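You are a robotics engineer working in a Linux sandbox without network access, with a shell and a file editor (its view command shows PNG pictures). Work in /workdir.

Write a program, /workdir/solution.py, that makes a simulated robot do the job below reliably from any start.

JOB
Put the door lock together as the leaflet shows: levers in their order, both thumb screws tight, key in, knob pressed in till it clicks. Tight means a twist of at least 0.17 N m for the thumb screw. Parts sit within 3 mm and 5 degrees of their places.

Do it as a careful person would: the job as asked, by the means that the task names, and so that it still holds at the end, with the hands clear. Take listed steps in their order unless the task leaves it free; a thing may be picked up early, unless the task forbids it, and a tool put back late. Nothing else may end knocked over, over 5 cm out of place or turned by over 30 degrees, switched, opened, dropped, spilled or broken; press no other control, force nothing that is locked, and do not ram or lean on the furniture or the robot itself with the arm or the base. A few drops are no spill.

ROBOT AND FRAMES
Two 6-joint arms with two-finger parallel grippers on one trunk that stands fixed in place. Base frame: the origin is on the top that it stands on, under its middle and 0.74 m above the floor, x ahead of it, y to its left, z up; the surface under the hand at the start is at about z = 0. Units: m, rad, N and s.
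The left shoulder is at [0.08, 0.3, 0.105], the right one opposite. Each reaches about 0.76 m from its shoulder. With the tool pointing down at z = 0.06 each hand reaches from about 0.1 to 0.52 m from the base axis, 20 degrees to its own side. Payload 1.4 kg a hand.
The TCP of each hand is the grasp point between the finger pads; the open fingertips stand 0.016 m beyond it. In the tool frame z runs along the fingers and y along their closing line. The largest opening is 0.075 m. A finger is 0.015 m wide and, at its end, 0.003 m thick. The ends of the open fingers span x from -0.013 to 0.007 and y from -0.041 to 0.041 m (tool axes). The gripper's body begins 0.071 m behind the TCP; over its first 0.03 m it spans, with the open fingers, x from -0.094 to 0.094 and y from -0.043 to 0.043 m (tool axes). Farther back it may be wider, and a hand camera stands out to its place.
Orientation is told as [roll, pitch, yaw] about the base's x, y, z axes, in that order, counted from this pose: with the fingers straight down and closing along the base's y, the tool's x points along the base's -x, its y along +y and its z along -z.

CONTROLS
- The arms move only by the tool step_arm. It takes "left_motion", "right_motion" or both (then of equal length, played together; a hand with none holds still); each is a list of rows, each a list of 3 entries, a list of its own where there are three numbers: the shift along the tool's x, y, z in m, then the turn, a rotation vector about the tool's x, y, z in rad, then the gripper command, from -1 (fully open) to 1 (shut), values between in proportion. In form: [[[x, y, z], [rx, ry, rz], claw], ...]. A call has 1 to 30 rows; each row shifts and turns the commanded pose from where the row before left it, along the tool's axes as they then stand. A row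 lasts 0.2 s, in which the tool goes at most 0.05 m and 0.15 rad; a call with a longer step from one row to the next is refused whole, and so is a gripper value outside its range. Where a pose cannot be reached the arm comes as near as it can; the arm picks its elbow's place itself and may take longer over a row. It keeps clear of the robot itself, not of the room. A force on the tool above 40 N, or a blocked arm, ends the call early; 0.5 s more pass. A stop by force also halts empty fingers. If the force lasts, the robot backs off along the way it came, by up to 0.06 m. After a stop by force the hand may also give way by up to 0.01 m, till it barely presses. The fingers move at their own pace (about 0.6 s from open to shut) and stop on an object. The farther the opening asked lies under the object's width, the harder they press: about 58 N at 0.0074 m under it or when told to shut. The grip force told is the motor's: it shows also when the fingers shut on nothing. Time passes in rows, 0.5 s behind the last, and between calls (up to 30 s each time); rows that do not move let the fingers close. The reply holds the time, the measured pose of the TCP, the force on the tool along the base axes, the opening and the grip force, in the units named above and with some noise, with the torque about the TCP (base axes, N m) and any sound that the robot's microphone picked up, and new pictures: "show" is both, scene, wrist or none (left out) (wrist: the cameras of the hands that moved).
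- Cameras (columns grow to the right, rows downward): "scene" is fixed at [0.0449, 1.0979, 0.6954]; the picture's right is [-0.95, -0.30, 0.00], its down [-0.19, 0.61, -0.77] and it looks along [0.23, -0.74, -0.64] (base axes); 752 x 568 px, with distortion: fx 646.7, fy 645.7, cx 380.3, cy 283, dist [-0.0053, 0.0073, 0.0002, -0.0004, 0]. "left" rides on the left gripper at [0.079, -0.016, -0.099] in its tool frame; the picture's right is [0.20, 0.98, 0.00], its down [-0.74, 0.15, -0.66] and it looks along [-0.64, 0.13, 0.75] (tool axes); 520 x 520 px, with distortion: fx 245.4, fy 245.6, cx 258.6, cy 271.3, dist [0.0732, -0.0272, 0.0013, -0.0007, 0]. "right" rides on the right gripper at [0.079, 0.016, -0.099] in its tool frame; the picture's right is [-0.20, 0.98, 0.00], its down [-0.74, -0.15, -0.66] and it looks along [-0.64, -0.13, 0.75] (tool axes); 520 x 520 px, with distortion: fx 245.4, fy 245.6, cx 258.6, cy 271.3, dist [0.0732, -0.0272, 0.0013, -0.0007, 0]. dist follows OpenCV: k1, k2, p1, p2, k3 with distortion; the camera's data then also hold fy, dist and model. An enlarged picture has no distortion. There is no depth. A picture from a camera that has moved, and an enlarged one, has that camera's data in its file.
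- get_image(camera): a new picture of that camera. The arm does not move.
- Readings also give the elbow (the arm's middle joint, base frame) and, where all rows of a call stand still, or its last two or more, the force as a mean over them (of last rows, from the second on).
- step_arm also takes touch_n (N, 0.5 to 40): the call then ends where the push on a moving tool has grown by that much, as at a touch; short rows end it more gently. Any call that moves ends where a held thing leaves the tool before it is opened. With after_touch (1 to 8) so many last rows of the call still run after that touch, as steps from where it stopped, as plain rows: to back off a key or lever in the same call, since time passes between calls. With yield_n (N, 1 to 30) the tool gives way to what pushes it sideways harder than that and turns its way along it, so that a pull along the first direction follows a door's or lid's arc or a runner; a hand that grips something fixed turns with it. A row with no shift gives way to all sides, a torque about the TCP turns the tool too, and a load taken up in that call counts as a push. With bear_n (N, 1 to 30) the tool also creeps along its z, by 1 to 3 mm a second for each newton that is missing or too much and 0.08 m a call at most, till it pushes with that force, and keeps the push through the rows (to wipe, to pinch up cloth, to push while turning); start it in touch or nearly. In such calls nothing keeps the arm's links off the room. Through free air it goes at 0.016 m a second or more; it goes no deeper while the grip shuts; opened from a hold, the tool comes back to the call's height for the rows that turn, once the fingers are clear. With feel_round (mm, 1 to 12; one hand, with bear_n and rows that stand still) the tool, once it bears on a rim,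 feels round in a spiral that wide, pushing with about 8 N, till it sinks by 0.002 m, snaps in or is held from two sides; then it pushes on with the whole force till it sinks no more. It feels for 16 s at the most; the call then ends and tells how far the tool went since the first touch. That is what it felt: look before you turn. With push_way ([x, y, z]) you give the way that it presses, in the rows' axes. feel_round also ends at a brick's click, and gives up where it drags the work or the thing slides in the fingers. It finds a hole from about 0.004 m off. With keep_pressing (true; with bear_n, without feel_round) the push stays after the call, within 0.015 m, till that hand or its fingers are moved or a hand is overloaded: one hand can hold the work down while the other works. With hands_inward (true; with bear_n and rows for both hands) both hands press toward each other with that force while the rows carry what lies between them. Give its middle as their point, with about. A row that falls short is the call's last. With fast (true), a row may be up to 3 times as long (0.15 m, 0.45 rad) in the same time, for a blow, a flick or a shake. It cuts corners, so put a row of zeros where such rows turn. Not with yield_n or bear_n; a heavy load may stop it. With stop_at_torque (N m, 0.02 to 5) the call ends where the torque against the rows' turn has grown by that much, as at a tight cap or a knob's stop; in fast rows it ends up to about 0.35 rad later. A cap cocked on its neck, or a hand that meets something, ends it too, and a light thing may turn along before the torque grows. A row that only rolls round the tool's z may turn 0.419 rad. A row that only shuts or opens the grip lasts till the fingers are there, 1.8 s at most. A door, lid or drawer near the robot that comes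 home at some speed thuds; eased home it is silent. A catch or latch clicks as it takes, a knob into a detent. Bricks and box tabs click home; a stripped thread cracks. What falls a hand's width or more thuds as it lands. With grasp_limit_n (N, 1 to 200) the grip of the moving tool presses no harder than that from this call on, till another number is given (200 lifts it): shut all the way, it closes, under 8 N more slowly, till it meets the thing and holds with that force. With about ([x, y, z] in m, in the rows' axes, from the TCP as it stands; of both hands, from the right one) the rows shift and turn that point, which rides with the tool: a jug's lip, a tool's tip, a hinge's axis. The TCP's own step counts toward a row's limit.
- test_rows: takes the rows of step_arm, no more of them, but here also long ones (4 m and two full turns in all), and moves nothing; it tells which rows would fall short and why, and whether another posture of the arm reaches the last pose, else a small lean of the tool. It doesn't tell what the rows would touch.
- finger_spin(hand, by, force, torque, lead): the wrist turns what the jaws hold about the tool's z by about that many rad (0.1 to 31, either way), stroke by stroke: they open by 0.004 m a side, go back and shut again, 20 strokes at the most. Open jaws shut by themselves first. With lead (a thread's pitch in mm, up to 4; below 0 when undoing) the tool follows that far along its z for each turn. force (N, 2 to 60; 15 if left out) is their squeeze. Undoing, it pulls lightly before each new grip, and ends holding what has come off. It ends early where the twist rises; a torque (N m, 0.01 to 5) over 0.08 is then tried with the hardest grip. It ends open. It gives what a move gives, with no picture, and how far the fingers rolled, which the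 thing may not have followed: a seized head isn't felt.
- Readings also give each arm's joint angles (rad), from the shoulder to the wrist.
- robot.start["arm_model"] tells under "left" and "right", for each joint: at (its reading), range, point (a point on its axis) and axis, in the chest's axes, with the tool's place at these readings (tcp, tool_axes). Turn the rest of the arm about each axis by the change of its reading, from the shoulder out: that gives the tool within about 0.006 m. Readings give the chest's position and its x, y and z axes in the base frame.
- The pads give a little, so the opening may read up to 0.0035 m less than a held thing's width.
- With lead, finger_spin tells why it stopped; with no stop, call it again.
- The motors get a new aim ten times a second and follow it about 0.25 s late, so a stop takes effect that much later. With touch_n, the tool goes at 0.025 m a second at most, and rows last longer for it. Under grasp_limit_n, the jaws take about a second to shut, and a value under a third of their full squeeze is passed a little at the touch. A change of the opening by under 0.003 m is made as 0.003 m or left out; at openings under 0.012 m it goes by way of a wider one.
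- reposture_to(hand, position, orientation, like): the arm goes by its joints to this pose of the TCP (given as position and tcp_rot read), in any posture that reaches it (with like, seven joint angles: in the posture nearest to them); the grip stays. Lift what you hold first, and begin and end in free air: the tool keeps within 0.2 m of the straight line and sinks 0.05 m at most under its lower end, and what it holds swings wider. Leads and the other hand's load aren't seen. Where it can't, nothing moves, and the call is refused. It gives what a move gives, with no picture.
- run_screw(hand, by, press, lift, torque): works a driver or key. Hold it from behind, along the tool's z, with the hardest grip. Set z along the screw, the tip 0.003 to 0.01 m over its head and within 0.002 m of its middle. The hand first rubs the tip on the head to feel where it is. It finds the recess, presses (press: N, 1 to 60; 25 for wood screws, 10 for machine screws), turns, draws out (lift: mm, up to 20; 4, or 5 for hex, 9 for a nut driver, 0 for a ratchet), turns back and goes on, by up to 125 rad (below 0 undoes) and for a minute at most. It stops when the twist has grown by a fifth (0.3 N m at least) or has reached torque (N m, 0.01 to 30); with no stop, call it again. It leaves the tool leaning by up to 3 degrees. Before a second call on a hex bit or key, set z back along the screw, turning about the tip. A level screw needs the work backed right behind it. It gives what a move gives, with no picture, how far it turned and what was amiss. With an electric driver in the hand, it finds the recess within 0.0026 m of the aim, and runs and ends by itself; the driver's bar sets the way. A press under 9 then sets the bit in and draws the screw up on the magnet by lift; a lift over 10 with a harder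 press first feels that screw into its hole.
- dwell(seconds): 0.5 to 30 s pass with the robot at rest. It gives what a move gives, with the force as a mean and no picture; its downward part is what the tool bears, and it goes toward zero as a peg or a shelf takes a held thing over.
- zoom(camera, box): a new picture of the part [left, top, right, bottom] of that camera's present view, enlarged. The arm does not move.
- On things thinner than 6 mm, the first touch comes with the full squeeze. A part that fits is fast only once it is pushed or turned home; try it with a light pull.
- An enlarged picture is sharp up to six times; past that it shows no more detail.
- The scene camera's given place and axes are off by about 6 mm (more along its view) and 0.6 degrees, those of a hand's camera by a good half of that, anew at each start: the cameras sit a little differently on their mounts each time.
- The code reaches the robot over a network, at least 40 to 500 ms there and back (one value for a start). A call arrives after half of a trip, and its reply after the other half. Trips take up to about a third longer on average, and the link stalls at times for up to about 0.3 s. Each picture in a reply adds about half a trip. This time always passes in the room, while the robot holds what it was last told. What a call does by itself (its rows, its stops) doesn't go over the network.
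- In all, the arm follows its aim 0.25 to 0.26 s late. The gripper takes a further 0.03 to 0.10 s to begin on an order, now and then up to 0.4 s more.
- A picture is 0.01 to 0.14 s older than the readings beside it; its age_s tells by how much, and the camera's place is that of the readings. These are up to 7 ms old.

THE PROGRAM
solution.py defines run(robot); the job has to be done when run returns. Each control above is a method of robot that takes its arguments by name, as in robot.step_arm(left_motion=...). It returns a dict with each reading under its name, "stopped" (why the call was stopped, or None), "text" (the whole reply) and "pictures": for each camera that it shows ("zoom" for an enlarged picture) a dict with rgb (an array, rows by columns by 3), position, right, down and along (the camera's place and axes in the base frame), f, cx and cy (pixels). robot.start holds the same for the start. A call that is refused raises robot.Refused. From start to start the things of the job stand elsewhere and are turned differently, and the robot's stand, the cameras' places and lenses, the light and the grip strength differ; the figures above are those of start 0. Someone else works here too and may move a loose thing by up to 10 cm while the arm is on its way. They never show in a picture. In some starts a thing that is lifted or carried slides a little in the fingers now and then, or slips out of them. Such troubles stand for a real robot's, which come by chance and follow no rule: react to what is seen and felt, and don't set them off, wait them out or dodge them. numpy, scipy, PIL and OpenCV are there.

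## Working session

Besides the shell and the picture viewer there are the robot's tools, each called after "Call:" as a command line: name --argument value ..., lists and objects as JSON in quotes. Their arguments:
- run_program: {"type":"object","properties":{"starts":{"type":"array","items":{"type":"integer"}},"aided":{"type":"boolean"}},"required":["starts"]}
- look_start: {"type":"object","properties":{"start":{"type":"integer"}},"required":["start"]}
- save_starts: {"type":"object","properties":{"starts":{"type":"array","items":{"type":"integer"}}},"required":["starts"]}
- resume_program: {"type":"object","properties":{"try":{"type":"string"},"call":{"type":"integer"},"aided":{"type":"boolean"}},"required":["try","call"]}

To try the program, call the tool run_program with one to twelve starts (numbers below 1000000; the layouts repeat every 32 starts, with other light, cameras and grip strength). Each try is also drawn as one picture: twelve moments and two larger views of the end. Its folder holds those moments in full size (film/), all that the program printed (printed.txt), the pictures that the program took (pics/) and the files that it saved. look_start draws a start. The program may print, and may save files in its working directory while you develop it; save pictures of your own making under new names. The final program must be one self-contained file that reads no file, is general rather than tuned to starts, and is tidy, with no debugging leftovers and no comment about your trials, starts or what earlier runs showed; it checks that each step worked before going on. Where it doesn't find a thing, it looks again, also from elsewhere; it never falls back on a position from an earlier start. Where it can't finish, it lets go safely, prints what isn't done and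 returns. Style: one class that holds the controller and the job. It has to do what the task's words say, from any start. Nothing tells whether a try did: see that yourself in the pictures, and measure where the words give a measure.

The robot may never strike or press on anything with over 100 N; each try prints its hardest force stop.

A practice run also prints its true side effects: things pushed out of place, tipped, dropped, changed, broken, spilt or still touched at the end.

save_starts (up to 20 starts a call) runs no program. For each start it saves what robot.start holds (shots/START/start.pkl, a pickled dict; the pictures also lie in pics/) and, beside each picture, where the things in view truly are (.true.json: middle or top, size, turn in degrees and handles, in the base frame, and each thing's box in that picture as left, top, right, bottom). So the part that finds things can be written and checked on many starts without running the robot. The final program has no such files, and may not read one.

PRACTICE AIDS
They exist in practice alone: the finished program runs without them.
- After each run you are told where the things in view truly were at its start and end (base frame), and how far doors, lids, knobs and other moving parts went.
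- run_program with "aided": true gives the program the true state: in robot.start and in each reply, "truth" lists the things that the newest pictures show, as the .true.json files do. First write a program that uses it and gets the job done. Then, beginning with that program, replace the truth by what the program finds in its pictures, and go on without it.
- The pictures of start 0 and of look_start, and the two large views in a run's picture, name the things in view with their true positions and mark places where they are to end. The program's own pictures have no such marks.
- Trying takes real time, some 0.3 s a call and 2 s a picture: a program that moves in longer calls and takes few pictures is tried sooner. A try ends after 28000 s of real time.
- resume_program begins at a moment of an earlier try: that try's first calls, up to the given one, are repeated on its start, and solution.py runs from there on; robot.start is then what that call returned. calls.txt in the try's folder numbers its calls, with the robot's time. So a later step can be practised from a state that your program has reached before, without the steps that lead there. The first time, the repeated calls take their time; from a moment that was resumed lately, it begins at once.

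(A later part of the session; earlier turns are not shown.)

```bash
cd /workdir; cat src/p2_parts.py src/p4_ctrl.py
```

```text
# ---------------------------------------------------------------- the lock, its board and the hand

PILLARS = ((-58, -2), (52, 2))
SPINDLE, KEYHOLE = (-20, 26), (-5, -41)
TABLE = -12 * MM
TIP = 16 * MM


def case_solids():
    solids = [prism(rect(-75.75, 75.75, -51.8, 51.8), 0, 27), prism(rect(-72, 72, -48.1, 48.1), 7, 27, cut=True),
              prism(rect(72, 75.75, 14.2, 37.8), 7, 27, cut=True), prism(rect(72, 75.75, -34.7, -9.3), 7, 27, cut=True),
              lathe([(8.2, 4), (8.2, 7)], SPINDLE, cut=True), lathe([(4, 4), (4, 7)], KEYHOLE, cut=True),
              lathe([(7, 7), (7, 10.2), (2.95, 10.2), (2.95, 24.6), (1.9, 26.6)], (-55, -22)),
              *post(18, -22, 2.95, 2.95, 7, 25.2, 26.5, 1.3)]
    for at in PILLARS:
        solids += [lathe([(5.9, 7), (5.9, 26.15)], at), lathe([(2.9, 10), (2.9, 26.15)], at, cut=True)]
    for y in (18.4, 33.6):
        solids += [prism(rect(21, 29, y - 2.95, y + 2.95), 7, 16.6), prism(rect(-72, -60.2, y - 1.5, y + 1.5), 7, 14.5)]
    return solids


def latch_solids():
    return [prism(rect(-67.5, -5.2, -20.8, 20.8), 0, 11.9), prism(rect(-63.3, -10.5, -17.25, 17.25), 0, 11.9, cut=True),
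            prism(rect(-5.2, 33.4, -3.8, 3.8), 0, 11.9),
            prism([(33.4, -10.7), (55.2, -10.7), (67.2, 8), (67.2, 10.7), (33.4, 10.7)], 0, 18.8)]


def follower_solids():
    return [lathe([(7.5, 0), (7.5, 3), (8.95, 3), (8.95, 22.8), (7.45, 22.8), (7.45, 26.8), (6.6, 28)]),
            prism(rect(-4.33, 4.33, -4.33, 4.33), 0, 28, cut=True),
            prism(rect(-16.9, -12.5, -13.9, 13.9), 3.1, 14.9), prism(rect(-12.5, -5, -4.05, 4.05), 3.1, 14.9)]


def spring_solids():
    return [lathe([(5.5, 0), (5.5, 26)])]


def dead_bolt_solids():
    return [prism(rect(-62.5, 25.1, -11.9, 11.9), 0, 3.85), prism(rect(25.1, 62.3, -11.9, 11.9), 0, 18.9),
            prism(rect(-13.2, -2.6, -3.77, 3.77), 0, 3.85, cut=True)]


def lever_solids(belly, notch):
    def corner(x, y, start):
        return [(x + 4.9 * np.cos(a), y + 4.9 * np.sin(a)) for a in (start + np.linspace(0, 90, 5)) * DEG]

    ring = (corner(-45.1, -6.1, 180) + [(-10.4, -11), (-0.3, belly), (17.8, belly), (26, -11)]
            + corner(45.1, -6.1, 270) + corner(45.1, 6.1, 0) + corner(-45.1, 6.1, 90))
    return [prism(ring, 0, 4.35), lathe([(3.65, 0), (3.65, 4.35)], (-41, 0), cut=True),
            prism(rect(24.4, 39.4, -4.15, 4.15), 0, 4.35, cut=True), prism(rect(39, 45, notch - 2.07, notch + 2.07), 0, 4.35, cut=True)]


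def cover_solids():
    x, y = KEYHOLE
    return [prism(rect(-75.8, 75.8, -51.8, 51.8), 0, 3), lathe([(14.8, 3), (14.8, 15)], SPINDLE),
            lathe([(8.9, 0), (8.9, 15)], SPINDLE, cut=True), lathe([(3.9, 0), (3.9, 3)], KEYHOLE, cut=True),
            prism(rect(-18.5, x, y - 2.35, y + 2.35), 0, 3, cut=True),
            *(lathe([(3.5, 0), (3.5, 3)], at, cut=True) for at in PILLARS)]


def screw_solids():
    return [lathe([(2.5, 0), (2.5, 11.2), (11.35, 11.2), (11.35, 23.4), (9.9, 25)])]


def key_solids():
    a = np.linspace(0, 2 * np.pi, 300)
    return [lathe([(3, 0), (3, 51)]), prism(rect(-12.5, -2, -1.7, 1.7), 4, 20),
            wire(np.c_[10.65 * np.sin(a), 0 * a, 62 - 10.65 * np.cos(a)], 2.4)]


def knob_solids():
    ball = [(23 * np.cos(a), 67 + 17.7 * np.sin(a)) for a in np.linspace(-65, 85, 16) * DEG]
    return [prism(rect(-2.8, 2.8, -2.8, 2.8), 0, 2, top=rect(-4, 4, -4, 4)), prism(rect(-4, 4, -4, 4), 2, 36),
            lathe([(12, 36), (12, 38), (8.4, 41), (8.4, 50.9)] + ball)]


def board_shapes():
    """The board, the battens round the case and the rests for the parts."""
    blocks = [(-400, 400, -165, 165, -12, 0), (-50, 50, 53, 63, 0, 6), (-50, 50, -63, -53, 0, 6), (77, 87, -20, 20, 0, 6),
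              (-87, -77, -20, 20, 0, 6), (-262, -232, 11, 19, 0, 3), (168, 178, 60, 130, 0, 12), (246, 256, 60, 130, 0, 12)]
    blocks += [(x - 5, x + 5, y - 8, y + 8, 0, 9) for x in (159, 202) for y in (-20, -75, -130)]
    rests = [[prism(rect(-184, -140, -3, 33), 0, 4), lathe([(8.2, 0), (8.2, 4)], (-162, 15), cut=True)],
             [prism(rect(-362, -334, 1, 29), 0, 40), prism(rect(-352.8, -343.2, 10.2, 19.8), 0, 40, cut=True)],
             [prism(rect(-105, -15, -137, -113), 0, 14), *(lathe([(3.2, 0), (3.2, 14)], (x, -125), cut=True) for x in (-91, -29))],
             [prism(rect(36, 76, -137, -113), 0, 28), lathe([(4, 0), (4, 28)], (56, -125), cut=True),
              prism(rect(42, 56, -127.4, -122.6), 0, 28, cut=True)]]
    return [block(*size) for size in blocks] + [build(solids, pitch=2, cell=0.8) for solids in rests]


FINGER = np.array([(16, -5.7, 5.7, 0, 2.9), (-11, -29.2, 6.3, 0.76, 7.3), (-40, -54.3, 6.6, 2.5, 19),
                   (-54, -80, 7, 3, 26), (-71, -95, 7, 3, 30)])  # z, then x from .. to, then y from .. to


def finger_shape(side):
    rings = [rect(x0, x1, side * y0, side * y1) for _, x0, x1, y0, y1 in FINGER]
    shape = build([prism(rings[i + 1], FINGER[i + 1, 0], FINGER[i, 0], top=rings[i]) for i in range(4)], cell=0.8)
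    plain = shape.edge[:, 2] > -36 * MM
    shape.edge, shape.way = shape.edge[plain], shape.way[plain]
    return shape


@lru_cache
def hand_points(opening):
    """Points (m) on the fingers, the gripper's body and the camera in the tool's frame, with the room each needs."""
    points = []
    for z in (16, 14, 11.5, 9, 6, 3, 0, -4, -8, -13, -19, -26, -34, -43, -54, -64):
        x0, x1, y0, y1 = (np.interp(-z, -FINGER[:, 0], column) for column in FINGER.T[1:])
        for x in np.linspace(x0, x1, 5 if z > -10 else 7):
            points += [(x, side * (opening / MM / 2 + y), z, (16 - z) / 14) for y in (y0, y1) for side in (-1, 1)]
    points += [(x, y, z, 8) for x in np.linspace(-93, 7, 8) for y in np.linspace(-43, 43, 7) for z in (-72, -98)]
    points += [(x, -16, -99, 20) for x in (30, 55, 79)] + [(-82, 0, -110, 20), (-44, 0, -125, 38)]
    return np.array(points) * MM


def tipped(roll, pitch):
    return turn(Y * pitch * DEG) @ turn(X * roll * DEG)


def pinch(point, across, width, depth, cost=0.0, turns=(0,)):
    """Grips across a point from all round, the fingertips so far past it: the tool's pose, the width and a cost."""
    start = pose(np.array(point) * MM, np.c_[np.cross(across, -Z), across, -Z])
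    grips = [spun(a * DEG * Z) @ start @ spun(flip * Z) @ spun(lean * DEG * Y) @ pose((depth * MM - TIP) * Z)
             for a in turns for flip in (0, np.pi) for lean in np.arange(0, 360, 9)]
    return [(grip, width * MM, cost) for grip in grips]


def make_part(solids, seat, sill, rests, grips, fold=1, hue=None, sway=9, clear=0.3, proud=0, lead=0):
    """A part of the lock.

    seat: its place; sill: how far above that it enters its closest fit; proud: how far it stands out when merely set in;
    lead: how far along the case it is kept off its place till it is past the sill; rests: how it can lie (roll, pitch);
    fold: its symmetry; sway: how far it may lie tilted (degrees); clear: the merit from which a sight of it counts.
    """
    shape = build(solids)
    grips = [(grip, width, cost) for grip, width, cost in grips
             if distance(shape, carry(grip, hand_points(round(width + 3 * MM, 3))[:, :3]), MM).min() > 0.6 * MM]
    grips, widths, costs = (np.array(each) for each in zip(*grips))
    count = min(fold, 48)
    return NS(shape=shape, seat=pose(np.array(seat) * MM), sill=sill * MM, proud=proud * MM, lead=lead * MM * X,
              rests=[tipped(*rest) for rest in rests], homes=[], grips=grips, widths=widths, costs=costs, fold=fold,
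              turns=spun(np.outer(np.arange(count) * 2 * np.pi / count, Z)), hue=hue, sway=sway, clear=clear)


def lock_parts():
    """The parts in the order of the leaflet."""
    flat, sides, half = [(0, 0), (180, 0)], [(90, 0), (-90, 0)], np.arange(0, 180, 10)
    grips = [grip for x in (10, 14, 18, 22) for depth in (3, 0) for grip in pinch((x, 0, 6), Y, 7.6, depth, abs(x - 14) / 20 + (3 - depth) / 3)]
    grips += pinch((43, 0, 9), Y, 21.4, 3, 1.5) + pinch((-14, 0, 6), Y, 41.6, 2, 1.5)
    parts = {'latch bolt': make_part(latch_solids(), (24.7, 26, 7), 20, [(0, 0), (180, -4)], grips, hue=38)}
    grips = pinch((0, 0, 16), Y, 17.9, 4, 0, half) + pinch((0, 0, 20), Y, 17.9, 3.5, 0.5, half) + pinch((-4, 0, 10), X, 25.9, 3, 0.8)
    parts['follower'] = make_part(follower_solids(), (*SPINDLE, 4), 3, flat + [(0, -90), (90, 15), (-90, 15)], grips, hue=22)
    grips = pinch((0, 0, 18.5), Y, 11, 3.5) + [(pose(13 * MM * Z, tipped(90, 0)) @ g, w, c) for g, w, c in pinch(0 * Z, Y, 26, 3.5, 2)[:1]]
    spring = parts['spring'] = make_part(spring_solids(), (-71, 26, 12.5), 20, [(0, 90)], grips, np.inf, sway=2, clear=0.17, lead=3)
    spring.seat[:3, :3] = tipped(0, 90)
    spring.turns = np.vstack([spring.turns, pose(26 * MM * Z, tipped(0, 180)) @ spring.turns])
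    grips = [grip for x in (32, 36) for depth in (3.5, 0) for grip in pinch((x, 0, 9.5), Y, 23.8, depth, (3.5 - depth) / 5)]
    grips += pinch((43.7, 0, 11.5), X, 37.2, 3, 1) + pinch((17, 0, 2), Y, 23.8, 1.2, 2) + pinch((46, 0, 9.5), Y, 23.8, 3.5, 1)
    parts['dead bolt'] = make_part(dead_bolt_solids(), (26.7, -22, 7), 20, [(0, 0), (180, -9)] + sides, grips)
    grips = pinch((-18, 0, 2.2), Y, 22, 3.7) + pinch((-18, 0, 2.2), Y, 22, 1.4, 1)
    for name, belly, notch, z, hue in (('brass', -9.5, -2.08, 10.9, 38), ('copper', -8, 0, 15.3, 23), ('blue', -6.5, 2.08, 19.6, 214)):
        parts[name + ' lever'] = make_part(lever_solids(belly, notch), (-14, -22, z), 26 - z, flat, grips, hue=hue, proud=1)
    grips = [grip for a in range(-45, 46, 15) for grip in pinch((0, 0, 9), turn(Z * (37.6 + a) * DEG) @ Y, 29.6, 4, (a / 40) ** 2)]
    parts['cover'] = make_part(cover_solids(), (0, 0, 27), 3, [(0, 0)], [(pose(np.r_[SPINDLE, 0] * MM) @ g, w, c) for g, w, c in grips])
    for name, at in zip(('first screw', 'second screw'), PILLARS):
        parts[name] = make_part(screw_solids(), (*at, 18.8), 9, flat + [(0, 90), (0, 52)], pinch((0, 0, 18), Y, 22.7, 4), np.inf,
                                hue=38, clear=0.27, proud=4.7)
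    grips = pinch((0, 0, 62), Y, 4.8, 8) + pinch((0, 0, 62), X, 26.1, 1.5, 1)
    key = parts['key'] = make_part(key_solids(), (*KEYHOLE, 4), 26, sides, grips, clear=0.25)
    key.homes = [pose((0.056, -0.125, 0), tipped(roll, pitch)) for roll in (-2, 2) for pitch in (-4, 2)]
    grips = pinch((0, 0, 67), Y, 46, 9, 0, half[:9])
    parts['knob'] = make_part(knob_solids(), (*SPINDLE, 6), 26, [(0, 75), (0, 88), (0, 0)], grips, 4, proud=8)
    return parts
# ---------------------------------------------------------------- the robot at work

JOINTS = [0, 1, 3, 4, 5, 6]
MID = np.array([0, 0.4, 1.5, 1.2, 1.57, 0])
SHOULDER, WRIST = np.array([(0, 1, 0, 0, 0, 0), (0, 0, 0, 1, 1, 1)])
DRAG = np.array([5, 14, 14, 10, 12, 12]) * 1e-3  # how far a moving joint trails its command
SHAKE = np.array([7, 18, 18, -13, 15, 14]) * 1e-3  # a change of command that just frees a resting joint
WIDE = 0.075
FIELD = np.array([(0.07, -0.08), (0.64, 0.8)])  # the part of the table that the left arm can work on
BALLS = np.array([(0, 45, 5, 19), (0, -45, 5, 19), (-74, 42, -85, 56), (-74, -42, -85, 56), (-22, 42, -75, 56), (-22, -42, -75, 56),
                  (77, -16, -99, 30), (-44, 0, -170, 40)]) * MM  # about the room that the robot keeps between its hand and itself
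# Likely size of the arm's flaws. Per joint: offset, gain, give under weight, play; then the stand's and camera's pose.
FLAWS = np.array([[40, 30, 30, 40, 30, 50], [3, 8, 8, 10, 4, 3], [1, 20, 20, 150, 150, 10], [3, 1, 1, 1, 1.5, 1.5],
                  [30, 30, 10, 15, 25, 50], [3.5, 3.5, 3.5, 5, 5, 5]]) * 1e-3


class Stuck(Exception):
    """The job cannot go on."""


class Locksmith:
    def __init__(self, robot):
        self.robot = robot
        start = robot.start
        model = start['arm_model']['left']
        chest = pose(start['chest position'], np.array(start['chest axes']).T)
        self.rest, self.limits = np.array(model['at'])[JOINTS], np.array(model['range'])[JOINTS]
        self.axes = unit(np.array(model['axis'])[JOINTS]) @ chest[:3, :3].T
        self.points = carry(chest, np.array(model['point'])[JOINTS])
        self.flange = chest @ pose(model['tcp'], squared_up(np.array(model['tool_axes']).T))
        self.screws = np.zeros((6, 4, 4))
        self.screws[:, :3, :3] = np.cross(np.eye(3), self.axes[:, None])
        self.screws[:, :3, 3] = np.cross(self.points, self.axes)
        self.stand, self.local, self.flaws, self.sightings = pose((0, 0, TABLE)), np.eye(4), np.zeros((6, 6)), []
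        self.way, self.bias, self.opening, self.held = np.zeros(6), np.zeros(6), WIDE, None
        self.read(start)
        self.command, self.astray = self.q, False
        self.mount = inv(self.chain(self.q)[0]) @ make_view(start['pictures']['left']).pose
        self.mount_seen = np.zeros(6), np.zeros((6, 6))
        self.fingers = [finger_shape(side) for side in (1, -1)]
        self.body = block(-95, 10, -45, 45, -101, -68)
        self.case = build(case_solids(), pitch=1.8)
        self.parts, self.things, self.merits, self.fixed, self.seated = lock_parts(), {}, {}, [], []
        self.bounds = {'unseen': (block(-1000, 1000, -1000, 1000, 0, 90), np.eye(4))}

    # ------------------------------------------------------------ the arm's model

    def chain(self, q):
        """The tool's pose and the joints' axes and points, as the arm itself reckons them."""
        link, axes, points = np.eye(4), [], []
        for i, screw in enumerate(self.screws):
            angle = (q[..., i] - self.rest[i])[..., None, None]
            link = link @ (np.eye(4) + np.sin(angle) * screw + (1 - np.cos(angle)) * (screw @ screw))
            axes.append(link[..., :3, :3] @ self.axes[i])
            points.append(carry(link, self.points[i]))
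        return link @ self.flange, np.stack(axes, -2), np.stack(points, -2)

    def arm(self, q, way=0, flaws=None):
        """The same as they truly lie in the lock's frame, by the flaws known so far."""
        offset, gain, give, play, stand, _ = np.moveaxis(self.flaws if flaws is None else flaws, -2, 0)
        tool, axes, points = self.chain(q)
        lever = np.sum(np.cross(points - carry(tool, (-0.04, 0, -0.09))[..., None, :], Z) * axes, -1)
        tool, axes, points = self.chain(q + offset + gain * (q - MID) + give * lever + play * way)
        stand = self.local @ self.stand @ pose(stand[..., :3], turn(stand[..., 3:]))
        return stand @ tool, axes @ np.swapaxes(stand[..., :3, :3], -1, -2), carry(stand, points)

    def tool(self):
        return self.arm(self.q, self.way)[0]

    def lens(self, flaws=None):
        """The camera's true pose on the hand."""
        mount = (self.flaws if flaws is None else flaws)[..., 5, :]
        return nudged(self.mount, mount, self.mount[:3, 3])

    @staticmethod
    def jacobian(axes, points, at):
        return np.swapaxes(np.concatenate([np.cross(axes, at[..., None, :] - points), axes], -1), -1, -2)

    def solve(self, goals, seed=None, model=None, firm=1.0, margin=0.03):
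        """Joint angles for tool poses and whether they reach them; with `firm` < 1 the tool's lean may give way."""
        model = model or self.arm
        if seed is None:
            _, axes, points = model(MID)
            out = carry(goals, (-0.044, 0, -0.165)) - points[0]
            heading = np.arctan2(np.sum(out * axes[1], -1), out @ np.cross(axes[1], Z))
            side = (turn(heading[..., None] * Z) @ axes[1])[..., None, :] @ goals[..., :3, :3]
            seed = MID + heading[..., None] * np.eye(6)[0] * np.sign(axes[0, 2])
            seed[..., 5] = np.arctan2(side[..., 0, 0], side[..., 0, 1]) * -np.sign(axes[5, 2])
        low, high = self.limits[:, 0] + margin, self.limits[:, 1] - margin
        q, weight = np.clip(seed + np.zeros(goals.shape[:-2] + (6,)), low, high), np.repeat([1, 0.2 * firm], 3)
        for _ in range(16):
            tool, axes, points = model(q)
            miss = np.concatenate([(goals - tool)[..., :3, 3], turn_of(goals @ inv(tool))], -1) * weight
            if np.abs(miss).max() < 1e-6:
                break
            rates = self.jacobian(axes, points, tool[..., :3, 3]) * weight[:, None]
            for _ in range(2):
                back = np.swapaxes(rates, -1, -2)
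                step = np.linalg.solve(back @ rates + 1e-5 * np.eye(6), back @ miss[..., None])[..., 0]
                rates = rates * ~((q <= low) & (step < 0) | (q >= high) & (step > 0))[..., None, :]
            q = np.clip(q + step / np.maximum(np.abs(step).max(-1, keepdims=True) / 0.4, 1), low, high)
        return q, norm(miss) < 0.3 * MM

    def calibrate(self):
        """Fit the arm's flaws to all sightings of the lock and of the fingers."""
        q, way, seen, pivot, weight = (np.array(v) for v in zip(*self.sightings[:12], *self.sightings[12:][-60:]))
        for _ in range(3):
            trials = self.flaws + np.vstack([np.zeros(36), 1e-5 * np.eye(36)]).reshape(37, 1, 6, 6)
            miss = twist_to(self.arm(q, way, trials)[0] @ self.lens(trials), seen, pivot)
            miss = (weight @ miss[..., None])[..., 0]
            miss = (miss / np.sqrt(1 + np.sum(miss[0] ** 2, -1, keepdims=True) / 30)).reshape(37, -1)
            rates, prior = (miss[0] - miss[1:]) / 1e-5, np.diag(FLAWS.ravel() ** -2.0)
            pull = -prior @ self.flaws.ravel()
            prior[30:, 30:] += self.mount_seen[1]
            pull[30:] += self.mount_seen[1] @ (self.mount_seen[0] - self.flaws[5])
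            self.flaws = self.flaws + np.linalg.solve(rates @ rates.T + prior, rates @ miss[0] + pull).reshape(6, 6)

    # ------------------------------------------------------------ moving

    def read(self, reply):
        self.reply, self.q = reply, np.array(reply['left_joint angles'])[JOINTS]
        self.gap = reply['left_finger_gap']

    def rows(self, line):
        """The steps of the tool between joint angles."""
        tools = self.chain(np.array(line))[0]
        steps = inv(tools[:-1]) @ tools[1:]
        return [[step[:3, 3].tolist(), spin.tolist(), 1 - 2 * self.opening / WIDE] for step, spin in zip(steps, turn_of(steps))]

    def play(self, commands, **limits):
        """Send joint commands, one a row. Tells whether all were carried out."""
        line = [self.command]
        for command in np.clip(commands, self.limits[:, 0] + 0.002, self.limits[:, 1] - 0.002):
            line += list(np.linspace(line[-1], command, int(self.stride(line[-1], command) / 0.045) + 2)[1:])
        for first in range(0, len(line) - 1, 30):
            self.read(self.robot.step_arm(left_motion=self.rows(line[first:first + 31]), **limits))
            self.command = line[first:first + 31][-1]
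            if self.reply['stopped'] or 'out of reach' in self.reply['text']:
                self.command, self.astray = self.q + self.bias, True
                return False
        return True

    def stride(self, a, b):
        """The length of a step between joint angles: the tool's shift, or its turn at 0.32 m a radian."""
        step = inv(self.chain(a)[0]) @ self.chain(b)[0]
        return np.maximum(norm(step[..., :3, 3]), 0.32 * norm(turn_of(step)))

    def resync(self):
        """After the robot has changed its own command, give it a known one. This needs free air."""
        command = np.clip(self.q + self.bias, self.limits[:, 0] + 0.01, self.limits[:, 1] - 0.01)
        tool = self.chain(command)[0]
        try:
            self.read(self.robot.reposture_to(hand='left', position=tool[:3, 3].tolist(), like=np.insert(command, 2, 0).tolist(),
                                              orientation=Rotation.from_matrix(tool[:3, :3] * (-1, 1, -1)).as_euler('xyz').tolist()))
            self.command, self.astray = command, False
        except self.robot.Refused:
            pass

    def glide(self, path, pace, free=True, **limits):
        """Follow joint angles at so many m a row, leading each joint by its drag. In free air, learn its sag."""
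        path = np.vstack([self.q, path])
        rows = np.r_[0, np.cumsum(self.stride(path[:-1], path[1:]) / pace + 1e-9)]
        times = np.linspace(0, rows[-1], int(np.ceil(rows[-1])) + 1)
        line = np.stack([np.interp(times, rows, column) for column in path.T], 1)
        lead = np.tanh(np.diff(line, axis=0) / 0.002)
        lead = np.vstack([lead[:1], (lead[1:] + lead[:-1]) / 2, lead[-1:]])
        done = self.play(line + self.bias + DRAG * lead, **limits)
        self.way = np.where(np.abs(lead[-1]) > 0.5, np.sign(lead[-1]), self.way)
        if done and free:
            self.learn(path[-1], 0.35 * (np.abs(lead[-1]) > 0.9))
        return done

    def learn(self, aim, gain):
        """Take up a share of each joint's miss, and most of what friction cannot account for."""
        miss = aim - self.q
        self.bias = self.bias + gain * miss + np.sign(miss) * np.maximum(np.abs(miss) - np.where(gain, 0.007, 1.5 * DRAG), 0) * (1 - gain)

    def shake(self, aim, joints=1, free=True, size=2.3, press=0.0):
        """Bring joints to rest at their aims by a dying quiver, which takes the friction out. Else the shoulder only presses."""
        sizes = np.linspace(size, 1, 8) * (-1) ** np.arange(8)
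        still = np.where(SHOULDER, self.q + self.bias + press, self.command)
        self.play(np.where(joints, aim + self.bias, still) + np.outer(np.r_[sizes, 0], SHAKE * joints))
        self.way = self.way * (1 - joints)
        if free:
            self.learn(np.where(joints, aim, self.q), (0.4 + 0.3 * WRIST) * joints)

    def dip(self, angle, free=False):
        """Turn the shoulder alone, which raises or lowers the hand along a true arc. Tells whether nothing held it back."""
        way = np.sign(angle - self.q[1])
        lead = self.bias[1] + way * DRAG[1]
        end = self.q[1] + lead
        while (angle - self.q[1]) * way > 0.003:
            ahead = (end - lead - self.q[1]) * way
            if ahead > 0.02 or self.reply['stopped']:
                return False
            end += way * np.clip((angle - self.q[1]) * way, 0.006, 0.1 if free else max(0.026 - ahead, 0.006))
            command = np.where(SHOULDER, end, self.command)
            self.play(np.linspace(self.command, command, int(norm(command - self.command) / 0.012) + 2)[1:])
        return True

    def line_to(self, goal, count=6):
        """Joint angles along the straight way of the tool to a pose."""
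        here = self.tool()
        way = twist_to(here, goal, here[:3, 3])
        return self.solve(nudged(here, np.outer(np.arange(1, count + 1) / count, way), here[:3, 3]), self.q, margin=0.01)[0]

    def set_fingers(self, opening, **limits):
        self.opening = float(np.clip(opening, 0, WIDE))
        self.play([self.command] * 3, **limits)

    # ------------------------------------------------------------ keeping clear

    def known(self, *skip):
        """All things (shape, pose) that are known to lie on the table."""
        return self.fixed + [thing for name, thing in self.things.items() if name not in skip]

    def room(self, points, skip=(), most=0.03):
        """How far points lie from the table and the known things, up to a limit."""
        flat = points.reshape(-1, 3)
        out, low, high = np.minimum(flat[:, 2] - TABLE, most), flat.min(0), flat.max(0)
        for shape, place in self.known(*skip) + list(self.bounds.values()):
            middle = carry(place, shape.middle)
            if norm(np.maximum(np.maximum(low - middle, middle - high), 0)) < shape.size / 2 + most:
                out = np.minimum(out, distance(shape, carry(inv(place), flat), most))
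        return out.reshape(points.shape[:-1])

    def clearance(self, q, opening, skip=(), most=0.012, load=None):
        """The least room round the hand, the wrist and a load (points in the tool's frame) at joint angles."""
        tool, axes, points = self.arm(q)
        hand = hand_points(round(opening, 3))
        wrist = np.stack([points[..., 3, :], points[..., 4, :] + 0.03 * axes[..., 4, :], points[..., 5, :]], -2)
        fine, out = hand[:, 3] < 6 * MM, self.room(wrist, skip, 0.045 + most).min(-1) - 0.045
        for some in (hand[fine], hand[~fine]):
            out = np.minimum(out, (self.room(carry(tool, some[:, :3]), skip, most + some[:, 3].max()) - some[:, 3]).min(-1))
        if load is not None:
            out = np.minimum(out, self.room(carry(tool, load), skip, most).min(-1))
        return np.minimum(out, most)

    def elbow_room(self, q):
        """About how far the hand keeps from the shoulder, the upper arm and the robot's pole."""
        tool, _, points = self.chain(q)
        balls, foot, out = carry(tool, BALLS[:, :3]), self.points[0] * (1, 1, 0), np.inf
        for a, b, radius in ((foot, foot + 0.08 * Z, 0.06), (points[..., 1:2, :], points[..., 2:3, :], 0.03), (0 * X, 0.4 * Z - 0.2 * X, 0.05)):
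            share = np.clip(np.sum((balls - a) * (b - a), -1) / norm(b - a) ** 2, 0, 1)[..., None]
            out = np.minimum(out, (norm(balls - a - share * (b - a)) - BALLS[:, 3]).min(-1) - radius)
        return out

    def allowed(self, path):
        """Whether the robot would follow these joint angles; it is asked only where the hand comes near its body."""
        if self.elbow_room(path).min() > 0.025:
            return True
        line = np.vstack([self.command, path[::-1][::1 + len(path) // 30][::-1] + self.bias])
        return 'fall short' not in self.robot.test_rows(left_motion=self.rows(line))['text']

    def ways_to(self, goal):
        """Paths to joint angles, from the straight one to ever higher and wider ones."""
        ends = np.array([self.q, goal])
        tools, _, points = self.arm(ends)
        out = (tools[:, :3, 3] - points[:, 0]) * (1, 1, 0)
        easier = unit(out) * (np.clip(norm(out), 0.27, np.maximum(norm(out) - 0.06, 0.3)) - norm(out))[:, None]
        for height in (-1, 0.05, 0.07, 0.09, 0.115, 0.14, 0.17, 0.21):
            for drawn in (0 * easier, easier)[:1 + (height > 0.06)]:
                rise = np.maximum(height - tools[:, 2, 3], 0)[:, None] * Z
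                via = self.solve(pose([0.5 * rise + drawn * (norm(out) < 0.27)[:, None] / 4, rise + drawn]) @ tools, ends, firm=0.2)[0]
                marks = np.array([ends[0], via[0, 0], via[1, 0], via[1, 1], via[0, 1], ends[1]])
                counts = (self.stride(marks[:-1], marks[1:]) / 0.012).astype(int) + 2
                yield np.vstack([marks[:1]] + [np.linspace(a, b, n)[1:] for a, b, n in zip(marks, marks[1:], counts)])

    def travel(self, goal):
        """Go to joint angles by the lowest way that keeps clear of everything, also of things that may have been moved."""
        if self.astray:
            self.resync()
        self.local, best = np.eye(4), None
        load = carry(self.held.grip, thinned(self.held.shape.skin, 5 * MM)) if self.held else None
        for path in self.ways_to(goal):
            room = self.clearance(path, max(self.gap, self.opening), most=0.025, load=load)
            gone = np.r_[0, np.cumsum(self.stride(path[:-1], path[1:]))]
            left, lowest = gone[-1] - gone, carry(self.arm(path)[0], TIP * Z[None] if load is None else load)[..., 2].min(1)
            spare = min((room - np.minimum(np.minimum(room[0] + 0.15 * gone, room[-1] + 0.15 * left) - MM, 0.014)).min(),
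                        (lowest - np.minimum(np.minimum(lowest[0] + 0.3 * gone, lowest[-1] + 0.3 * left) - 0.01, 0.04)).min())
            if (best is None or spare > best[0]) and spare > -0.03 and self.allowed(path[1:]):
                best = spare, path, np.minimum(0.004 + 1.3 * room, 0.012 + 0.6 * np.minimum(gone, left))
                if spare >= 0:
                    break
        return best is not None and self.glide(best[1][1:], np.clip(best[2][1:], 0.005, 0.028 if self.held else 0.038))
```

```bash
cd /workdir; cat src/p6_work.py
```

```text
    # ------------------------------------------------------------ choosing a grip

    def rate(self, name, tools, slack, rise):
        """What it costs to hold a part with the tool at these poses (by grip, last) and to come there from so far above."""
        cost = np.full(tools.shape[:-2], np.inf)
        openings = np.round(self.parts[name].widths + slack + np.zeros(cost.shape), 3)
        live = np.flatnonzero((tools[..., 2, 2] < -0.25) & (np.abs(tools[..., 2, 1]) < 0.45) & (tools[..., 2, 3] > TABLE))
        if len(live):
            tools, openings = tools.reshape(-1, 4, 4)[live], openings.ravel()[live]
            q, reached = self.solve(tools, margin=0.06)
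            above, high = self.solve(pose(rise * Z) @ tools, q)
            room = np.zeros(len(live))
            for opening in np.unique(openings[reached & high]):
                some = reached & high & (openings == opening)
                room[some] = self.clearance(q[some], opening, [name], 0.005)
            edge = np.minimum(np.minimum(q, above) - self.limits[:, 0], self.limits[:, 1] - np.maximum(q, above))
            strain = np.sum(np.maximum(1 - edge / 0.3, 0) ** 2, -1) + (np.arccos(np.clip(-tools[:, 2, 2], -1, 1)) / 0.45) ** 2
            cost.ravel()[live] = np.where(room > 0.4 * MM, strain + 2.5 * MM / np.maximum(room, 0.4 * MM) + (tools[:, 2, 1] / 0.15) ** 2, np.inf)
        return cost

    def takings(self, name, place):
        """For each grip, the best way to take a part from a pose: its cost, the tool's pose and the jaws' slack.
        Where room is short, the jaws come down narrower, aslant, off the middle or less deep."""
        part = self.parts[name]
        tools, extra = (place @ part.turns)[:, None] @ part.grips, 0
        if len(part.turns) == 1:
            skews = pose(TIP * Z) @ spun(np.outer((0, -9, 9, -18, 18), X) * DEG) @ pose(-TIP * Z)
            tools = pose(np.outer((0, 1, 1, 2, 2), Z) * 1.5 * MM)[:, None] @ tools @ skews[:, None]
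            extra = np.array([0, 1.5, 1.5, 3, 3])[:, None]
        each = np.arange(len(part.grips))
        best = NS(cost=np.full(len(each), np.inf), tool=tools[0].copy(), slack=np.zeros(len(each)))
        tight = [(10, side * aside, up, price) for aside, up, price in ((4, 0, 3), (4.5, 1.5, 5), (6, 1.5, 8), (8, 2, 12)) for side in (1, -1)]
        for slack, aside, up, price in [(14, 0, 0, 0), (6, 0, 0, 1.5)] + tight:
            if best.cost.min() > price + 2.5:
                tried = pose(up * MM * Z) @ tools @ pose(aside * MM * Y)
                costs = self.rate(name, tried, slack * MM, 0.025) + extra + price
                gain = costs.min(0) < best.cost
                best.cost[gain], best.tool[gain] = costs.min(0)[gain], tried[costs.argmin(0), each][gain]
                best.slack[gain] = slack * MM
        return best

    def settings(self, name, grips=None):
        """For each grip, the best way to let a part go in the lock: its cost and the part's pose."""
        part = self.parts[name]
        drops = np.array([0, 1.5, 3, 5, 8] if name == 'spring' or 'lever' in name else [0]) * MM
        places = (pose(np.outer(drops, Z))[:, None] @ part.seat @ part.turns[::1 + len(part.turns) // 48]).reshape(-1, 4, 4)
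        costs = self.rate(name, places[:, None] @ part.grips, 0.005, self.entry(name, part.seat) + 0.008)
        costs += np.repeat(drops / 0.004, len(places) // len(drops))[:, None]
        return costs.min(0), places[costs.argmin(0)]

    def entry(self, name, place):
        """How far above a pose a part is clear of everything."""
        heights = np.arange(0, 0.06, MM)
        near = self.room(carry(pose(np.outer(heights, Z)) @ place, self.parts[name].shape.skin), [name], 0.004).min(1) < 2.2 * MM
        return heights[near].max(initial=0) + MM

    def stages(self, name):
        """Poses in which a part can be put down on a free spot of the board, to be taken anew."""
        part, places = self.parts[name], []
        spots = np.mgrid[-0.36:0.37:0.015, -0.14:0.15:0.015, 0.003:0.004].reshape(3, -1).T
        free = [distance(shape, carry(inv(place), spots), part.shape.size / 2 + 0.035)
                for shape, place in self.known(name) if shape is not self.fixed[1][0]]
        free = np.minimum(np.min(free, 0), 0.19 - np.abs(spots[:, 1]))
        handy = np.abs(norm(spots - self.bounds['shoulder'][1][:3, 3]) - 0.33) / 5 + norm(spots) / 40
        spot = spots[np.argmax(free - handy)] * (1, 1, 0)
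        for rest in part.rests:
            points = part.shape.tree.data @ rest.T
            place = pose(spot - np.r_[(rest @ part.shape.middle)[:2], points[:, 2].min() - 1.25 * MM], rest)
            places += list(nudged(place, np.outer(np.arange(0, 360, 30) * DEG, np.eye(6)[5]), spot))
        return np.array(places)

    def plan(self, name):
        """How to take a part and where to let it go: in the lock, or first on the board if no one grip serves for both."""
        part, place = self.parts[name], self.things[name][1]
        ways, (setting, goals) = self.takings(name, place), self.settings(name)
        taking, tools = ways.cost, ways.tool
        final = (taking + setting + part.costs).min() < 14
        if not final:
            stages = self.stages(name)
            between = self.rate(name, stages[:, None] @ part.grips, 0.01, 0.025) + part.costs / 2
            onward = setting
            for _ in range(2):
                costs = between + (between + onward).min(1, keepdims=True) + 6
                onward = np.minimum(setting, costs.min(0))
            final = (taking + setting).min() <= (taking + costs.min(0)).min()
            if not final:
                setting, goals = costs.min(0), stages[costs.argmin(0)]
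        best = np.argmin(taking + setting + part.costs)
        if not np.isfinite(taking[best] + setting[best]):
            raise Stuck(f'the {name} lies where the hand cannot take it')
        twin = min(part.turns, key=lambda each: norm(twist_to(place @ each @ part.grips[best], tools[best], tools[best, :3, 3]) * (9, 9, 9, 1, 1, 1)))
        return NS(name=name, place=place @ twin, tool=tools[best], grip=part.grips[best], width=part.widths[best], slack=ways.slack[best],
                  goal=goals[best], final=final)

    # ------------------------------------------------------------ taking and placing

    def shift(self, goal, pace=0.004, free=True):
        """Move the tool straight to a pose."""
        return self.glide(self.line_to(goal), pace, free)

    def settle(self, goal):
        """Move the tool straight to a pose in free air and bring it to rest exactly there."""
        self.shift(goal)
        for _ in range(3):
            self.shake(self.solve(goal, self.q)[0])
            if norm((self.tool() - goal)[:3, 3]) < 2 * MM:
                break

    def lift(self, rise):
        """Draw the hand straight up by a vector, making up for the sag under a load."""
        goal = pose(rise) @ self.tool()
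        for _ in range(3):
            self.glide(self.solve(pose(np.outer(np.arange(1, 6) / 5, (goal - self.tool())[:3, 3])) @ self.tool(), self.q, firm=0.3)[0], 0.005)
            if (goal - self.tool())[2, 3] < 4 * MM:
                break

    def above(self, tool, rise):
        """Joint angles with the tool so far above a pose, leaning if it must."""
        return self.solve(pose(rise * Z) @ tool, self.solve(tool)[0], firm=0.2, margin=0.05)[0]

    def resight(self, view, name, expected, prior, others):
        """The fit of a part near an expected pose; `prior` holds the doubts in mm and degrees."""
        part = self.parts[name]
        shown = coiled(view, expected[:3, 3]) if name == 'spring' else view
        return self.track(shown, part.shape, expected, *prior, others)

    def take(self, plan):
        """Take a part as planned, looking on the way down. Tells whether it is in the hand."""
        name, part = plan.name, self.parts[plan.name]
        place, aim = plan.place, inv(plan.place) @ plan.tool
        self.opening = min(plan.width + plan.slack, WIDE)
        if not self.travel(self.above(plan.tool, 0.045)):
            return False
        self.anchor(self.look(place[:3, 3], 0.2))
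        for rise in (0.014, 0.006):
            view = self.look(carry(place, part.shape.middle), part.shape.size / 2 + 0.025)
            fit = self.resight(view, name, place, ((3, 3, 0.1 if name == 'spring' else 1.5), (2, 2, 3)), self.in_the_way(view, name))
            if fit.score < part.clear:
                return False
            place = fit.pose
            self.things[name] = part.shape, place
            self.settle(pose(rise * Z) @ place @ aim)
        self.shift(place @ aim, 0.003, False)
        lying = inv(self.tool()) @ place
        self.set_fingers(0)
        if abs(self.gap + MM - plan.width) > 3.5 * MM:
            self.let_go(plan.width + plan.slack)
            return False
        pad = (TIP - 0.005) * Z
        miss = twist_to(inv(plan.grip), lying, pad) * (1, 0, 1, 0, 1, 0)
        self.held = NS(name=name, shape=part.shape, grip=nudged(inv(plan.grip), miss, pad), width=plan.width, sag=-self.bias)
        self.forget(name)
        self.lift((self.entry(name, place) + 0.016) * (place[:3, 2] if name == 'key' and place[2, 2] > 0.9 else Z))
        self.settle(self.tool())
        self.held.sag += self.bias
        return self.holding()

    def holding(self):
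        return abs(self.gap + MM - self.held.width) < 4 * MM

    def let_go(self, opening):
        """Open the jaws and draw the hand up."""
        self.set_fingers(opening)
        self.bias, self.held = self.bias - (self.held.sag if self.held else 0), None
        self.lift(0.03 * Z)

    def see_grip(self, view, shift, angle):
        """Measure how the part sits in the hand."""
        held, tool = self.held, view.pose @ inv(self.lens())
        others = [(shape, inv(tool) @ place) for shape, place in self.in_the_way(view, held.name)]
        doubts = (shift, 0.3, 0.1 if held.name == 'spring' else shift), (1 + angle / 3, angle, 1 + angle / 3)
        fit = self.resight(altered(view, pose=self.lens()), held.name, held.grip, doubts, others)
        if fit.score > self.parts[held.name].clear:
            held.grip = fit.pose
        return fit.score > self.parts[held.name].clear

    def see_held(self, shift, angle):
        shape = self.held.shape
        return self.see_grip(self.look(carry(self.tool() @ self.held.grip, shape.middle), shape.size / 2 + 0.015), shift, angle)

    def see_lock(self, view):
        """Correct the arm's model for the present posture by the lock alone, or by the board where the cover hides it."""
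        veiled = self.held and self.held.name == 'cover'
        marks, shown = joined(self.fixed if veiled else self.lock(), self.tool()[:3, 3], 0.2), view
        if self.held:
            edges = outline(self.held.shape, view.pose @ inv(self.lens()) @ self.held.grip, view.pose[:3, 3])[0]
            shown = blanked(view, view.mask, edges, 1.3 * px_per_mm(view, marks.middle) + 2)
        fit = refine(shown, marks, np.eye(4), spread(1.5, 0.5), self.apart_from(view, marks), (3, 1.5, 1, 0.7), self.local)
        seen = fit.score > 0.3 and norm(carry(inv(fit.pose) @ self.local, marks.middle) - marks.middle) < 5 * MM
        if seen:
            self.local, view.pose = inv(fit.pose) @ self.local, inv(fit.pose) @ view.pose
        return seen

    def see_board(self, view):
        """Note how the board lies under the case, which has some play between its battens."""
        marks = joined(self.fixed[1:], self.case.middle, 0.2)
        fit = refine(view, marks, np.eye(4), spread((1, 1, 0.01), (0.005, 0.005, 0.5)), self.apart_from(view, marks), (2, 1, 0.7))
        if fit.score > 0.4:
            self.fixed[1:] = [(shape, fit.pose @ place) for shape, place in self.fixed[1:]]

    def watch(self):
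        """See the lock and the part in the hand in one picture; gives the part's pose."""
        view = self.look(self.case.middle, 0.12)
        if self.held.name != 'spring':
            self.see_grip(view, 0.7, 1)
        self.see_lock(view)
        return self.tool() @ self.held.grip

    def over(self, goal, level, q=None):
        """Joint angles that put the held part's foot so far over its goal; only shoulder and wrist are moved for it."""
        q, free, weight = np.array(self.q if q is None else q), (SHOULDER + WRIST) > 0, np.array([1, 1, 1, 0.005, 0.005, 0.05])
        for _ in range(3):
            tool, axes, points = self.arm(q, self.way)
            at = carry(tool @ self.held.grip, self.held.foot)
            miss = twist_to(tool @ self.held.grip, pose(level * Z) @ goal, at)
            q[free] += np.linalg.lstsq(self.jacobian(axes, points, at)[:, free] * weight[:, None], miss * weight, rcond=None)[0]
        return q

    def height(self, goal):
        """How far the held part's foot is seen to stand above its goal."""
        return (carry(self.watch(), self.held.foot) - carry(goal, self.held.foot))[2]

    def line_up(self, goal, sill):
        """Trim the wrist till the shoulder's arc takes the held part through the point so far above its goal."""
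        held = self.held
        for trim in range(9):
            height = self.height(goal)
            q = self.over(goal, sill)
            meets = self.arm(np.where(SHOULDER, q, self.q), self.way)[0] @ held.grip
            if norm((carry(meets, held.sole) - carry(goal, held.sole))[:, :2]).max() > (0.3 + 0.07 * trim) * MM:
                self.shake(q, WRIST)
            elif height < sill + 7 * MM:
                return
            if height > sill + 7 * MM or height < sill + 1.5 * MM:
                self.dip(self.over(goal, sill + 4 * MM)[1], True)

    def sink(self, goal, sill):
        """Lower the held part by stages, jiggling it where it catches. Gives the height at which it stays, 0 if it is in."""
        proud, caught = self.parts[self.held.name].proud, 0
        height = self.height(goal)
        for _ in range(12):
            level = max(min(height - 6 * MM, sill - 3 * MM), -3 * MM)
            free = self.dip(self.over(goal, level)[1])
            height, caught = self.height(goal), (caught + 1) * (not free)
            if height < proud + (-1, 0.8, 1.6)[caught] * MM:
                return 0.0
            if caught == 2 or not self.holding():
                break
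            if caught:
                self.shake(self.over(goal, height), WRIST, False, 4, 0.015)
            else:
                self.shake(self.over(goal, max(height - 3 * MM, 0)), WRIST, False)
        return height

    def lower(self, goal):
        """Lower the held part to a pose from above, lining it up by sight. Tells whether it got there."""
        held, part = self.held, self.parts[self.held.name]
        heights = carry(goal, held.shape.skin)[:, 2]
        held.sole = held.shape.skin[heights < heights.min() + 2 * MM]
        held.foot, sill = (held.sole.min(0) + held.sole.max(0)) / 2, part.sill - (goal - part.seat)[2, 3]
        hover = self.over(goal, max(sill, self.entry(held.name, goal) - 2 * MM) + 0.009, self.solve(goal @ inv(held.grip), self.q)[0])
        self.glide(hover[None], 0.005)
        self.shake(hover)
        aim = pose(part.lead) @ goal
        for attempt in range(5):
            if not self.holding():
                break
            self.line_up(aim, sill)
            sill = self.sink(goal if attempt == 0 else aim, sill)
            if not sill:
                return True
            aim = pose(part.lead * (sill > 0.01) + 0.5 * MM * attempt ** 0.6 * turn(2.4 * attempt * Z)[:, 0]) @ goal
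            self.dip(self.over(aim, sill + 4 * MM)[1], True)
        return False

    def insert(self, goal):
        """Bring the held part to a pose, starting over where it jams. Tells whether it got there."""
        held = self.held
        for attempt in range(3):
            if attempt:
                self.lift((self.entry(held.name, self.tool() @ held.grip) + 0.012) * Z)
            self.travel(self.above(goal @ inv(held.grip), self.entry(held.name, goal) + 0.018))
            if not self.holding():
                break
            self.anchor(self.look(self.case.middle, 0.16), 4, 1.5)
            self.see_held(2, 4)
            if self.lower(goal):
                return True
        return False

    def put_down(self, goal):
        """Set the held part down on the board."""
        self.travel(self.above(goal @ inv(self.held.grip), 0.03))
        if self.holding():
            self.anchor(self.look(goal[:3, 3], 0.2))
            self.see_held(2, 4)
            self.settle(pose(0.009 * Z) @ goal @ inv(self.held.grip))
            self.shift(pose(-2 * MM * Z) @ goal @ inv(self.held.grip), 0.002, False)

    def locate(self, name, views, guesses):
        """The pose of a part that fits best to some views, starting from each guess; or None."""
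        part, found = self.parts[name], []
        for place in guesses:
            prior, scores = spread(1.5, 2), []
            for k, view in enumerate(views + views[:-1]):
                shown = coiled(view, place[:3, 3]) if name == 'spring' else view
                fit = refine(shown, part.shape, place, prior, self.in_the_way(view, name), (3, 1.5, 1, 0.7)[k // len(views):])
                place, prior = fit.pose, np.linalg.inv(3 * np.linalg.inv(fit.info) + np.linalg.inv(spread(0.3, 0.2)))
                scores.append(fit.score)
            found.append((np.mean(scores[-len(views):]), place))
        score, place = max(found, key=lambda each: each[0])
        return place if score > part.clear else None

    def sits(self, name, proud=0.0):
        """Look whether a part sits in its place, or at most so far above it; in doubt, look from other sides too."""
        part, left, views = self.parts[name], self.things[name][1], []
        middle = carry(part.seat, part.shape.middle)
        seat = part.seat @ part.turns[norm(twist_to(part.seat @ part.turns, left, middle)[:, 3:]).argmin()]
        for attempt in range(3):
            view = self.view_of(middle, 0.2, 0.12, 35, views, [name]) if attempt else self.look(self.case.middle, 0.12)
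            if view and (self.anchor(view) if attempt else self.see_lock(view)):
                views.append(view)
                place = self.locate(name, views, (seat, left, pose(0.004 * Z) @ seat))
                if place is not None:
                    self.things[name] = part.shape, place
                    miss = twist_to(seat, place, middle)
                    miss[2] -= np.clip(miss[2], 0, proud)
                    tilt = norm(np.cross(seat[:3, 2], place[:3, 2])) if part.fold == np.inf else norm(miss[3:])
                    if norm(miss[:3]) < 2.2 * MM and tilt < 4 * DEG:
                        self.things[name] = part.shape, pose(np.clip((place - seat)[2, 3], 0, proud) * Z) @ seat
                        self.see_board(view)
                        return True
        if not views or place is None:
            self.forget(name)
        return False

    def fit_part(self, name):
        """Put a part in its place, finding it again and taking it anew where that is needed."""
        part, last = self.parts[name], None
        for _ in range(self.tries):
            if name not in self.things:
                self.find_parts(last)
            if name not in self.things:
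                raise Stuck(f'the {name} was not found')
            plan = self.plan(name)
            if self.take(plan):
                self.insert(plan.goal) if plan.final else self.put_down(plan.goal)
            last = self.tool()[:3, 3] if self.held else carry(plan.place, part.shape.middle)
            if not (self.held and self.holding()):
                self.forget(name)
                self.let_go(WIDE / 2)
                continue
            self.things[name] = part.shape, self.tool() @ self.held.grip
            self.let_go(plan.width + 0.005)
            if plan.final and self.sits(name, part.proud + 2 * MM * (part.proud > 2 * MM)):
                self.seated.append(name)
                return
        raise Stuck(f'the {name} would not go into its place')
```

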